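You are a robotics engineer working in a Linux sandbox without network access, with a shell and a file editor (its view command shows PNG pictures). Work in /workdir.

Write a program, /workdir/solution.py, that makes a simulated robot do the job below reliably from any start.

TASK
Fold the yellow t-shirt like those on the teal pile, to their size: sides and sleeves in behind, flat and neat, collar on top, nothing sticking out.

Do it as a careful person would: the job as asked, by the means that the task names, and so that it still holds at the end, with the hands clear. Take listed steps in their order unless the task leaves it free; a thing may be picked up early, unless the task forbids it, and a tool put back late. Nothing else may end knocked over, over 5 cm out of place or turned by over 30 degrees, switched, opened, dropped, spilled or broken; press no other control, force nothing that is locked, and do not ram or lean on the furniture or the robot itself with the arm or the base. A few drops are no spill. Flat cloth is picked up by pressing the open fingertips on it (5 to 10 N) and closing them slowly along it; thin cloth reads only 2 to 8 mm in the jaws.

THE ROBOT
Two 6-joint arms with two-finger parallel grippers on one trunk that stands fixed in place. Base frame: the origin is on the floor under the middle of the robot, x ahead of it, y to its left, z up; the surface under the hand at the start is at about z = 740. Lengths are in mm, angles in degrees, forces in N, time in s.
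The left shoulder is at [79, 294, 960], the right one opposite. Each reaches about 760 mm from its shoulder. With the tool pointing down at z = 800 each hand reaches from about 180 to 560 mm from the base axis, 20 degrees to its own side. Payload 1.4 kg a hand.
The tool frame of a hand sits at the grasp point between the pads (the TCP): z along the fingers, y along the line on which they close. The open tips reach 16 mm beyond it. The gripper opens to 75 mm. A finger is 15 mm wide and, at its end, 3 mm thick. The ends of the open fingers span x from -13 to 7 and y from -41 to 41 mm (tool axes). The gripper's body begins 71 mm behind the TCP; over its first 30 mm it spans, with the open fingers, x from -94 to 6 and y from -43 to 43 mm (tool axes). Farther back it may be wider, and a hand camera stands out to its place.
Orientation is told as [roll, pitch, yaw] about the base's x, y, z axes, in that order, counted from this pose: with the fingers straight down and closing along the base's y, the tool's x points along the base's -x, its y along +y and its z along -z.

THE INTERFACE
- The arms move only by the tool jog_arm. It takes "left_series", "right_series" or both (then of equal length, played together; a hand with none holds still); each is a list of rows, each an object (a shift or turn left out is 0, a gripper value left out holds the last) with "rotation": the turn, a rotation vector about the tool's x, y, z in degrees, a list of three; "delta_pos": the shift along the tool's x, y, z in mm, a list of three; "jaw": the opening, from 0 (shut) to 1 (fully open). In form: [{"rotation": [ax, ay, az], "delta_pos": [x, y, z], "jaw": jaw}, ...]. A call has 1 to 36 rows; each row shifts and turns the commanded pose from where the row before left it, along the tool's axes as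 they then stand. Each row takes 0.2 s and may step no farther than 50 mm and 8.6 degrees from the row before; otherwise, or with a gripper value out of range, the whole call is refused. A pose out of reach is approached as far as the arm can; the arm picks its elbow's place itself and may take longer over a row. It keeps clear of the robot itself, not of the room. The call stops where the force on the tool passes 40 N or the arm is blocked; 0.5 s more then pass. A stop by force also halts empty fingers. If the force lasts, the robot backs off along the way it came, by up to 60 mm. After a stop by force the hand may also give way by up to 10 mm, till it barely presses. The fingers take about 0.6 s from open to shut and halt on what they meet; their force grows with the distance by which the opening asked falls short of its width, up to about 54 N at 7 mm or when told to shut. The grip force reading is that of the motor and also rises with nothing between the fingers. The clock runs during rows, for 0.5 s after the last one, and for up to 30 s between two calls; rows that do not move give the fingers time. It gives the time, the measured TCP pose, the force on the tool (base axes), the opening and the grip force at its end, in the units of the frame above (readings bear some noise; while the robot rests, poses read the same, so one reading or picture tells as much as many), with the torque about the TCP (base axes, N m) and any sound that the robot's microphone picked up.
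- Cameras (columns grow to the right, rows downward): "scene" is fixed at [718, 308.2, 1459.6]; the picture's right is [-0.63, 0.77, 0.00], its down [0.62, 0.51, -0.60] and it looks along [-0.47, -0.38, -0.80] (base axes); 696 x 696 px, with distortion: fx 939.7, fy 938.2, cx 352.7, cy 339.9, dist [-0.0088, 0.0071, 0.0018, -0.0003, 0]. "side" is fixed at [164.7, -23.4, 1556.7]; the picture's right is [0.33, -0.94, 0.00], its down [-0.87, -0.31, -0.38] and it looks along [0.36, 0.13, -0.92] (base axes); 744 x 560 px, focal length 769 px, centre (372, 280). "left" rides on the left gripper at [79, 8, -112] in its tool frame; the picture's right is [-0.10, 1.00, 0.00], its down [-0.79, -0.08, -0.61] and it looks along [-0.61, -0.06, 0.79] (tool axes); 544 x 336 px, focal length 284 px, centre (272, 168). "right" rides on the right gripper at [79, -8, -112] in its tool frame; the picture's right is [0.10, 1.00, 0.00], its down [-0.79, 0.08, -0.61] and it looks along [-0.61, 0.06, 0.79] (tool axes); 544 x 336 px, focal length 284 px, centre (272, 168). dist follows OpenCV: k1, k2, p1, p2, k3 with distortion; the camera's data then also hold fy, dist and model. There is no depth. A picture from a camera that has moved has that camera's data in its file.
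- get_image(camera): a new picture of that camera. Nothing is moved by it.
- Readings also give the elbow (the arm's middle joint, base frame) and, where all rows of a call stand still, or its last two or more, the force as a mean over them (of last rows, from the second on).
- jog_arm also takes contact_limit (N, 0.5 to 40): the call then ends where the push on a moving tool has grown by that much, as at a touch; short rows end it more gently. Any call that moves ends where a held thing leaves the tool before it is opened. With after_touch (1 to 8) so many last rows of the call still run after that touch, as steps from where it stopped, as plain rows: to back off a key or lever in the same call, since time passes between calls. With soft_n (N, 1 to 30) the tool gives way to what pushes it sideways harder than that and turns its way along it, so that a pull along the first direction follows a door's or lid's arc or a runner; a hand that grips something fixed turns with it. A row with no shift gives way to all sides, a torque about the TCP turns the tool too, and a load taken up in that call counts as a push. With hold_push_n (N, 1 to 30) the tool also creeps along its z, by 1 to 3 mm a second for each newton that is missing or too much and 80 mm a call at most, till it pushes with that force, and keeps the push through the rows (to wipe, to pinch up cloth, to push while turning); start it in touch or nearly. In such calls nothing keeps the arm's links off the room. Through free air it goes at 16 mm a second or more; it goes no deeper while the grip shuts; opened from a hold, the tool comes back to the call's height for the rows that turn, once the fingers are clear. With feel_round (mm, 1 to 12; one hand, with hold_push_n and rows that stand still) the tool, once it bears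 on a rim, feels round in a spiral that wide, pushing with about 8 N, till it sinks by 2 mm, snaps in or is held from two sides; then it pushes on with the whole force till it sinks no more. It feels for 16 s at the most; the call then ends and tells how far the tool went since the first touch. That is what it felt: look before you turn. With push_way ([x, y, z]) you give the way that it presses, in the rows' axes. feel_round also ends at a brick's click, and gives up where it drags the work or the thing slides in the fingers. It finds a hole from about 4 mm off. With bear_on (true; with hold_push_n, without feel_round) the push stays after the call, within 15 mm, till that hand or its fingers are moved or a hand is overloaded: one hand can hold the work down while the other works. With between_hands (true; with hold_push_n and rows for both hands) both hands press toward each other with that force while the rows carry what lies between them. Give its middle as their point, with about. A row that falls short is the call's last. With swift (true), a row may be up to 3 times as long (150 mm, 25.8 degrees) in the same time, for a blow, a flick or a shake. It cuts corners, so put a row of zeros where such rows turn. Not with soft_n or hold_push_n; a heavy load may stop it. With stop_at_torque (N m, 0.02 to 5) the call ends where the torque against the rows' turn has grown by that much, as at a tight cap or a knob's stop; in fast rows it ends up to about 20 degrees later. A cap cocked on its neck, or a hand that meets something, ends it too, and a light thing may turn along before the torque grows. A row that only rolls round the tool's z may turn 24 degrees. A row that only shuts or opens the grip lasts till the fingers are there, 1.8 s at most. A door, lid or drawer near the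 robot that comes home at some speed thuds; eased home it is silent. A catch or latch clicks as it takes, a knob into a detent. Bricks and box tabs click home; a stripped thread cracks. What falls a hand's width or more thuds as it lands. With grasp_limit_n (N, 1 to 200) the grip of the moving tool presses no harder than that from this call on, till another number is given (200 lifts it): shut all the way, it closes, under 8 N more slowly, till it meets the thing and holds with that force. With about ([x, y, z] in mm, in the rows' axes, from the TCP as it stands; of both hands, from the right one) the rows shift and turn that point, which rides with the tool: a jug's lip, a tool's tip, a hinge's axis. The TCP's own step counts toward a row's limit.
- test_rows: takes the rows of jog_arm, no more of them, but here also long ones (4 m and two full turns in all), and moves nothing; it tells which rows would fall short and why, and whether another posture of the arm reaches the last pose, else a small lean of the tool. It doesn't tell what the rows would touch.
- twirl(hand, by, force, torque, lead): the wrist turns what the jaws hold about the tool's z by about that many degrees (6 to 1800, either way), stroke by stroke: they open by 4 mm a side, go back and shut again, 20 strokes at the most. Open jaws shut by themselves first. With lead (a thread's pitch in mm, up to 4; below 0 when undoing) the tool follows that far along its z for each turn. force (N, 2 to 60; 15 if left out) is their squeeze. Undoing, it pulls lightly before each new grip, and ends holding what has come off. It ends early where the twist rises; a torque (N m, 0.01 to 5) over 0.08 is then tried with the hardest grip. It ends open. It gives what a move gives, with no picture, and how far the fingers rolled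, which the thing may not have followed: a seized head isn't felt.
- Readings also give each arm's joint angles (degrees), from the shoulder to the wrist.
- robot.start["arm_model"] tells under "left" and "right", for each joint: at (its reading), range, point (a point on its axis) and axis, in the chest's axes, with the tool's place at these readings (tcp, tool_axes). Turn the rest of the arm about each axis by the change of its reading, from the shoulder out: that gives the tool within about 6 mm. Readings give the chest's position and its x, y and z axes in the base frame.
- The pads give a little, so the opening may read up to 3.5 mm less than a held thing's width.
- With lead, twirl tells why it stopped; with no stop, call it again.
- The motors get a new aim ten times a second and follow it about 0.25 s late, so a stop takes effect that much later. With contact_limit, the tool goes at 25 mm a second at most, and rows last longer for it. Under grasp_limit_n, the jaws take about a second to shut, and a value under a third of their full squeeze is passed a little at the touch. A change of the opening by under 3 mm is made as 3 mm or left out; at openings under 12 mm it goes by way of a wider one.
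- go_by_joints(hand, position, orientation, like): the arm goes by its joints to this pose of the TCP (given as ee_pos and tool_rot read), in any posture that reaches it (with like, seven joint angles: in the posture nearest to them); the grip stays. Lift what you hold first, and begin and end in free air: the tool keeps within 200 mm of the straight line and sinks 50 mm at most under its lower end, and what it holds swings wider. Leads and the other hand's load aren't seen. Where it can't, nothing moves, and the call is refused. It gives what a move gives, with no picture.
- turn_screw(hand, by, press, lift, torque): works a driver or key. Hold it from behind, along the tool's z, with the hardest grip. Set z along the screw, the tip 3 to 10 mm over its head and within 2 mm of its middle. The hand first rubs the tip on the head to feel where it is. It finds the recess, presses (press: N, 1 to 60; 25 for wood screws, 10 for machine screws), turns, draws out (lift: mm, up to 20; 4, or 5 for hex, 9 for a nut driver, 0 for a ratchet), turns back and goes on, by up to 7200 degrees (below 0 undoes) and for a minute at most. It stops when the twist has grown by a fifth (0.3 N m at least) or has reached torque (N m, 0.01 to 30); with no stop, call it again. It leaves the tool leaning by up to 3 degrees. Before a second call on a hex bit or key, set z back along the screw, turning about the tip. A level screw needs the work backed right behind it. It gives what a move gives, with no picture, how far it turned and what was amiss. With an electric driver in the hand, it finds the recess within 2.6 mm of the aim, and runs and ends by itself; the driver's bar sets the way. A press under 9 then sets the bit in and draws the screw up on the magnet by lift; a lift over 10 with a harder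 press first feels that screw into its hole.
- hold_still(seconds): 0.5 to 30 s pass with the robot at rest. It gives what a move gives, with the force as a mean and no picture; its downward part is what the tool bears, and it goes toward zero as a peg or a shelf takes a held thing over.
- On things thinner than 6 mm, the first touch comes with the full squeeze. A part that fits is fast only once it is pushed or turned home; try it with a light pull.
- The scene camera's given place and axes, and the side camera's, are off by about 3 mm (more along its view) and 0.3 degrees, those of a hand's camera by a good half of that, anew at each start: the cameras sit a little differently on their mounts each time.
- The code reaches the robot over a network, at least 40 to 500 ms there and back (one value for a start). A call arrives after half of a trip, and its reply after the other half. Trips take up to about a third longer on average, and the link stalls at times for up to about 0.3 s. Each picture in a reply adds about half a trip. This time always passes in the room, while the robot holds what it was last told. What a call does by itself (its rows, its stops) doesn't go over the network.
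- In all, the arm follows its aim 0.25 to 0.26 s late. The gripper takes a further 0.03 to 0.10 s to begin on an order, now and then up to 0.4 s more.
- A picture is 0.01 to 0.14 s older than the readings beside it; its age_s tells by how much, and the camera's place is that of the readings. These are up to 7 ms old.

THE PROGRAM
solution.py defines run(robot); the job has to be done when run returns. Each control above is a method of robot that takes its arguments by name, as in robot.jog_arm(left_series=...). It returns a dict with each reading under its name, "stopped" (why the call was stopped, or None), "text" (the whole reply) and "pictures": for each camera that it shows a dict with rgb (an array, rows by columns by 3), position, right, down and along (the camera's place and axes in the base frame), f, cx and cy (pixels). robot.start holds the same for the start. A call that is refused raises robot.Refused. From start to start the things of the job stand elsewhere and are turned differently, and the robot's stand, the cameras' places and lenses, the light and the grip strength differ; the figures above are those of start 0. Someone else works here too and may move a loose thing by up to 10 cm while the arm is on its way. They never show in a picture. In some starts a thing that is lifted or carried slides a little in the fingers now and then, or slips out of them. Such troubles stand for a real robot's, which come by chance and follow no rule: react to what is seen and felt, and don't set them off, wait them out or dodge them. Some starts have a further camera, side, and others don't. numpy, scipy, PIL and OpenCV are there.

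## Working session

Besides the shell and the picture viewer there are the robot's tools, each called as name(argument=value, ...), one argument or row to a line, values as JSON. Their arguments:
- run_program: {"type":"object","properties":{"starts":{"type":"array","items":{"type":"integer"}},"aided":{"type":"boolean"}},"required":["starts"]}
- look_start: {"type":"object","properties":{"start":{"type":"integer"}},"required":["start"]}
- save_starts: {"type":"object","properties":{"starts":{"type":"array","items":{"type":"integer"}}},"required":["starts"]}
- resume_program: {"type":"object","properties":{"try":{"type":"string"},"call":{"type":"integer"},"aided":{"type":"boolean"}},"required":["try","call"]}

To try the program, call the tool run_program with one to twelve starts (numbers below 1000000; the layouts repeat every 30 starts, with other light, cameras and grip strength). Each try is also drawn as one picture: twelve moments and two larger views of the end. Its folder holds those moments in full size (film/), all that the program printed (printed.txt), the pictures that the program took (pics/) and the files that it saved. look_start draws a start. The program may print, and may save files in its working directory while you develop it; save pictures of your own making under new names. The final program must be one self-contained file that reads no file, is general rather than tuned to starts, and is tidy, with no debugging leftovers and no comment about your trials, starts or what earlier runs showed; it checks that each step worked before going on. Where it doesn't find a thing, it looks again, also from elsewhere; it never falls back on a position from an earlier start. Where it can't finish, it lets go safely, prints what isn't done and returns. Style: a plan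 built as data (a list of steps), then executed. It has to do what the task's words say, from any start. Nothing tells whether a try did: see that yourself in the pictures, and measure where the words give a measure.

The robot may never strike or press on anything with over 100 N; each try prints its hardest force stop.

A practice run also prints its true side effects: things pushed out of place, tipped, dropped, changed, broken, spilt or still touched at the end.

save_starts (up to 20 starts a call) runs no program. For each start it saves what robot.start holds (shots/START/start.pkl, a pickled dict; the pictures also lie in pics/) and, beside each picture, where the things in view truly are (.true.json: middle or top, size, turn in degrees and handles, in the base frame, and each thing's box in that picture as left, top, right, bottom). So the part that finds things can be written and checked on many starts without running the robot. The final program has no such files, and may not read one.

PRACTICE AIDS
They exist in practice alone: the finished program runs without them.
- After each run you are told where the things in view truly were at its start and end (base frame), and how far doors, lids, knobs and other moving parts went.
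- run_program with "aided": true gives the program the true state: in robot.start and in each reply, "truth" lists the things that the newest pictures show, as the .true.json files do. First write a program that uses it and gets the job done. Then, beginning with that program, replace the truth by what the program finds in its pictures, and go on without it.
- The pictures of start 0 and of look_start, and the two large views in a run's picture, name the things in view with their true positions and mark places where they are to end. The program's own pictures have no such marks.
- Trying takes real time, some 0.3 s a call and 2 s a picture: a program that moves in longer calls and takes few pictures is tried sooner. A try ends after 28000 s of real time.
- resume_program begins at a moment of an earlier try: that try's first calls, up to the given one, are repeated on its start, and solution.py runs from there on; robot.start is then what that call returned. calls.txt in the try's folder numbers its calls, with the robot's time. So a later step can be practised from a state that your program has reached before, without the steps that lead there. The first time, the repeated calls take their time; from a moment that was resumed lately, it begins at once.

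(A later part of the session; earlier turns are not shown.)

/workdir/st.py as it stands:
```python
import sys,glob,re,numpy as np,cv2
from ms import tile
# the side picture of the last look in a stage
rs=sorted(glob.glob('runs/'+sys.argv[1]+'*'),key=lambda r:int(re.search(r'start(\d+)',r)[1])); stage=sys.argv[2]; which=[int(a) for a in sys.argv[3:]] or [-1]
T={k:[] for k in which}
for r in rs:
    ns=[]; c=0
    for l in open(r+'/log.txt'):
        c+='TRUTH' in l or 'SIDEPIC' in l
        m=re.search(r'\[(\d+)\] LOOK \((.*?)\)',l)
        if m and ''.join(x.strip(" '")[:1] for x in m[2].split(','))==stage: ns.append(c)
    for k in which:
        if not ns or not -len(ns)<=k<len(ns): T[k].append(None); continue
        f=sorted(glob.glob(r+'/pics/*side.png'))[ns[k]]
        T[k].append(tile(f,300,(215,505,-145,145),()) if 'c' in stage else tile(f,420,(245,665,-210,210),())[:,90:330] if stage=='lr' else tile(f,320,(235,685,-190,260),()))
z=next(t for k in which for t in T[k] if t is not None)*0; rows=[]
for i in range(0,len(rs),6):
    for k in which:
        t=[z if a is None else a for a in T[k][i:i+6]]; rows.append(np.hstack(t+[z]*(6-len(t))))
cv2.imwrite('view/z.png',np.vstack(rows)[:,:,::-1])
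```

```bash
cd /workdir && python3 wd.py 025; grep -c '!!' runs/025*/log.txt | cut -d: -f2 | tr '\n' ' '; cat > both.sh <<'E'
python3 st.py $1 lr; cp view/z.png view/z1.png; python3 st.py $1 lrc $2; python3 -c "
import cv2,numpy as np
a=cv2.imread('view/z1.png'); b=cv2.imread('view/z.png')
a=np.hstack([a[:420],a[420:]]); a=cv2.resize(a,(1800,int(420*1800/a.shape[1])),interpolation=cv2.INTER_AREA)
cv2.imwrite('view/z.png',np.vstack([a,b]))"
E
sh both.sh 025 "0 -1"
```

```text
025 4   lr[161 160 159 151 100] t27 c[166 165 168 169] 171x201 t35 p[165 166 171 175] 176x198 t28 d32 cuffs-43,-52 hem260 neck250 {pw2:3.0,top2:0.3,y1:55}
025 5   lr[169 174 176 176 177] t26 c[187 185 189 189] 193x191 t44 p[185 186 192 198] 198x191 t31 d16 cuffs-14,-15 hem266 neck256 {pw2:2.0,top2:0.3}
025 13  lr[173 173 173 175 175] t27 c[177 179 183 181] 185x187 t42 p[178 180 186 190] 190x187 t32 d11 cuffs-21,-29 hem261 neck262 {pw2:2.0,top2:0.3}
025 14  lr[168 170 175 178 181] t28 c[180 178 183 190] 192x197 t38 p[180 181 187 198] 198x196 t31 d13 cuffs-17,-26 hem260 neck247 {pw2:3.0,top2:0.3,y1:55}
025 15  lr[163 164 163 164 165] t25 c[174 175 175 174] 178x186 t47 p[174 174 178 177] 180x191 t35 d12 cuffs-36,-45 hem270 neck263 {pw2:3.0,top2:0.3}
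025 17  lr[169 166 161 159 157] t31 c[173 175 176 173] 177x189 t40 p[171 176 179 181] 183x192 t28 d18 cuffs-19,-34 hem258 neck257 {pw2:3.0,top2:0.3}
025 18  lr[173 174 174 174 176] t25 c[176 180 185 180] 188x190 t37 p[177 182 186 190] 191x190 t30 d13 cuffs-23,-42 hem252 neck258 {pw2:3.0,top2:0.2}
025 23  lr[169 174 173 176 178] t25 c[174 178 182 177] 188x185 t40 p[173 180 183 188] 188x188 t31 d12 cuffs-23,-31 hem260 neck263 {pw2:3.0,top2:0.2}
025 25  lr[170 175 171 171 171] t27 c[180 184 186 188] 188x199 t41 p[177 186 192 195] 197x200 t29 d17 cuffs-19,-16 hem272 neck259 {pw2:3.0,top2:0.3}
025 27  lr[165 169 162 163 163] t30 c[174 172 175 174] 177x204 t35 p[173 173 177 179] 181x203 t30 d13 cuffs-33,-26 hem268 neck245 {pw2:3.0,top2:0.3,y1:55}
025 28  lr[166 169 165 169 173] t27 c[166 170 178 174] 182x193 t41 p[164 171 181 186] 187x193 t29 d13 cuffs-27,-31 hem258 neck257 {pw2:2.0,top2:0.3}
025 39  lr[173 173 170 170 170] t28 c[179 180 183 181] 185x189 t37 p[176 178 183 186] 188x189 t31 d15 cuffs-30,-24 hem256 neck260 {pw2:3.0,top2:0.2}
0 0 0 0 0 0 0 0 0 0 0 0 
```

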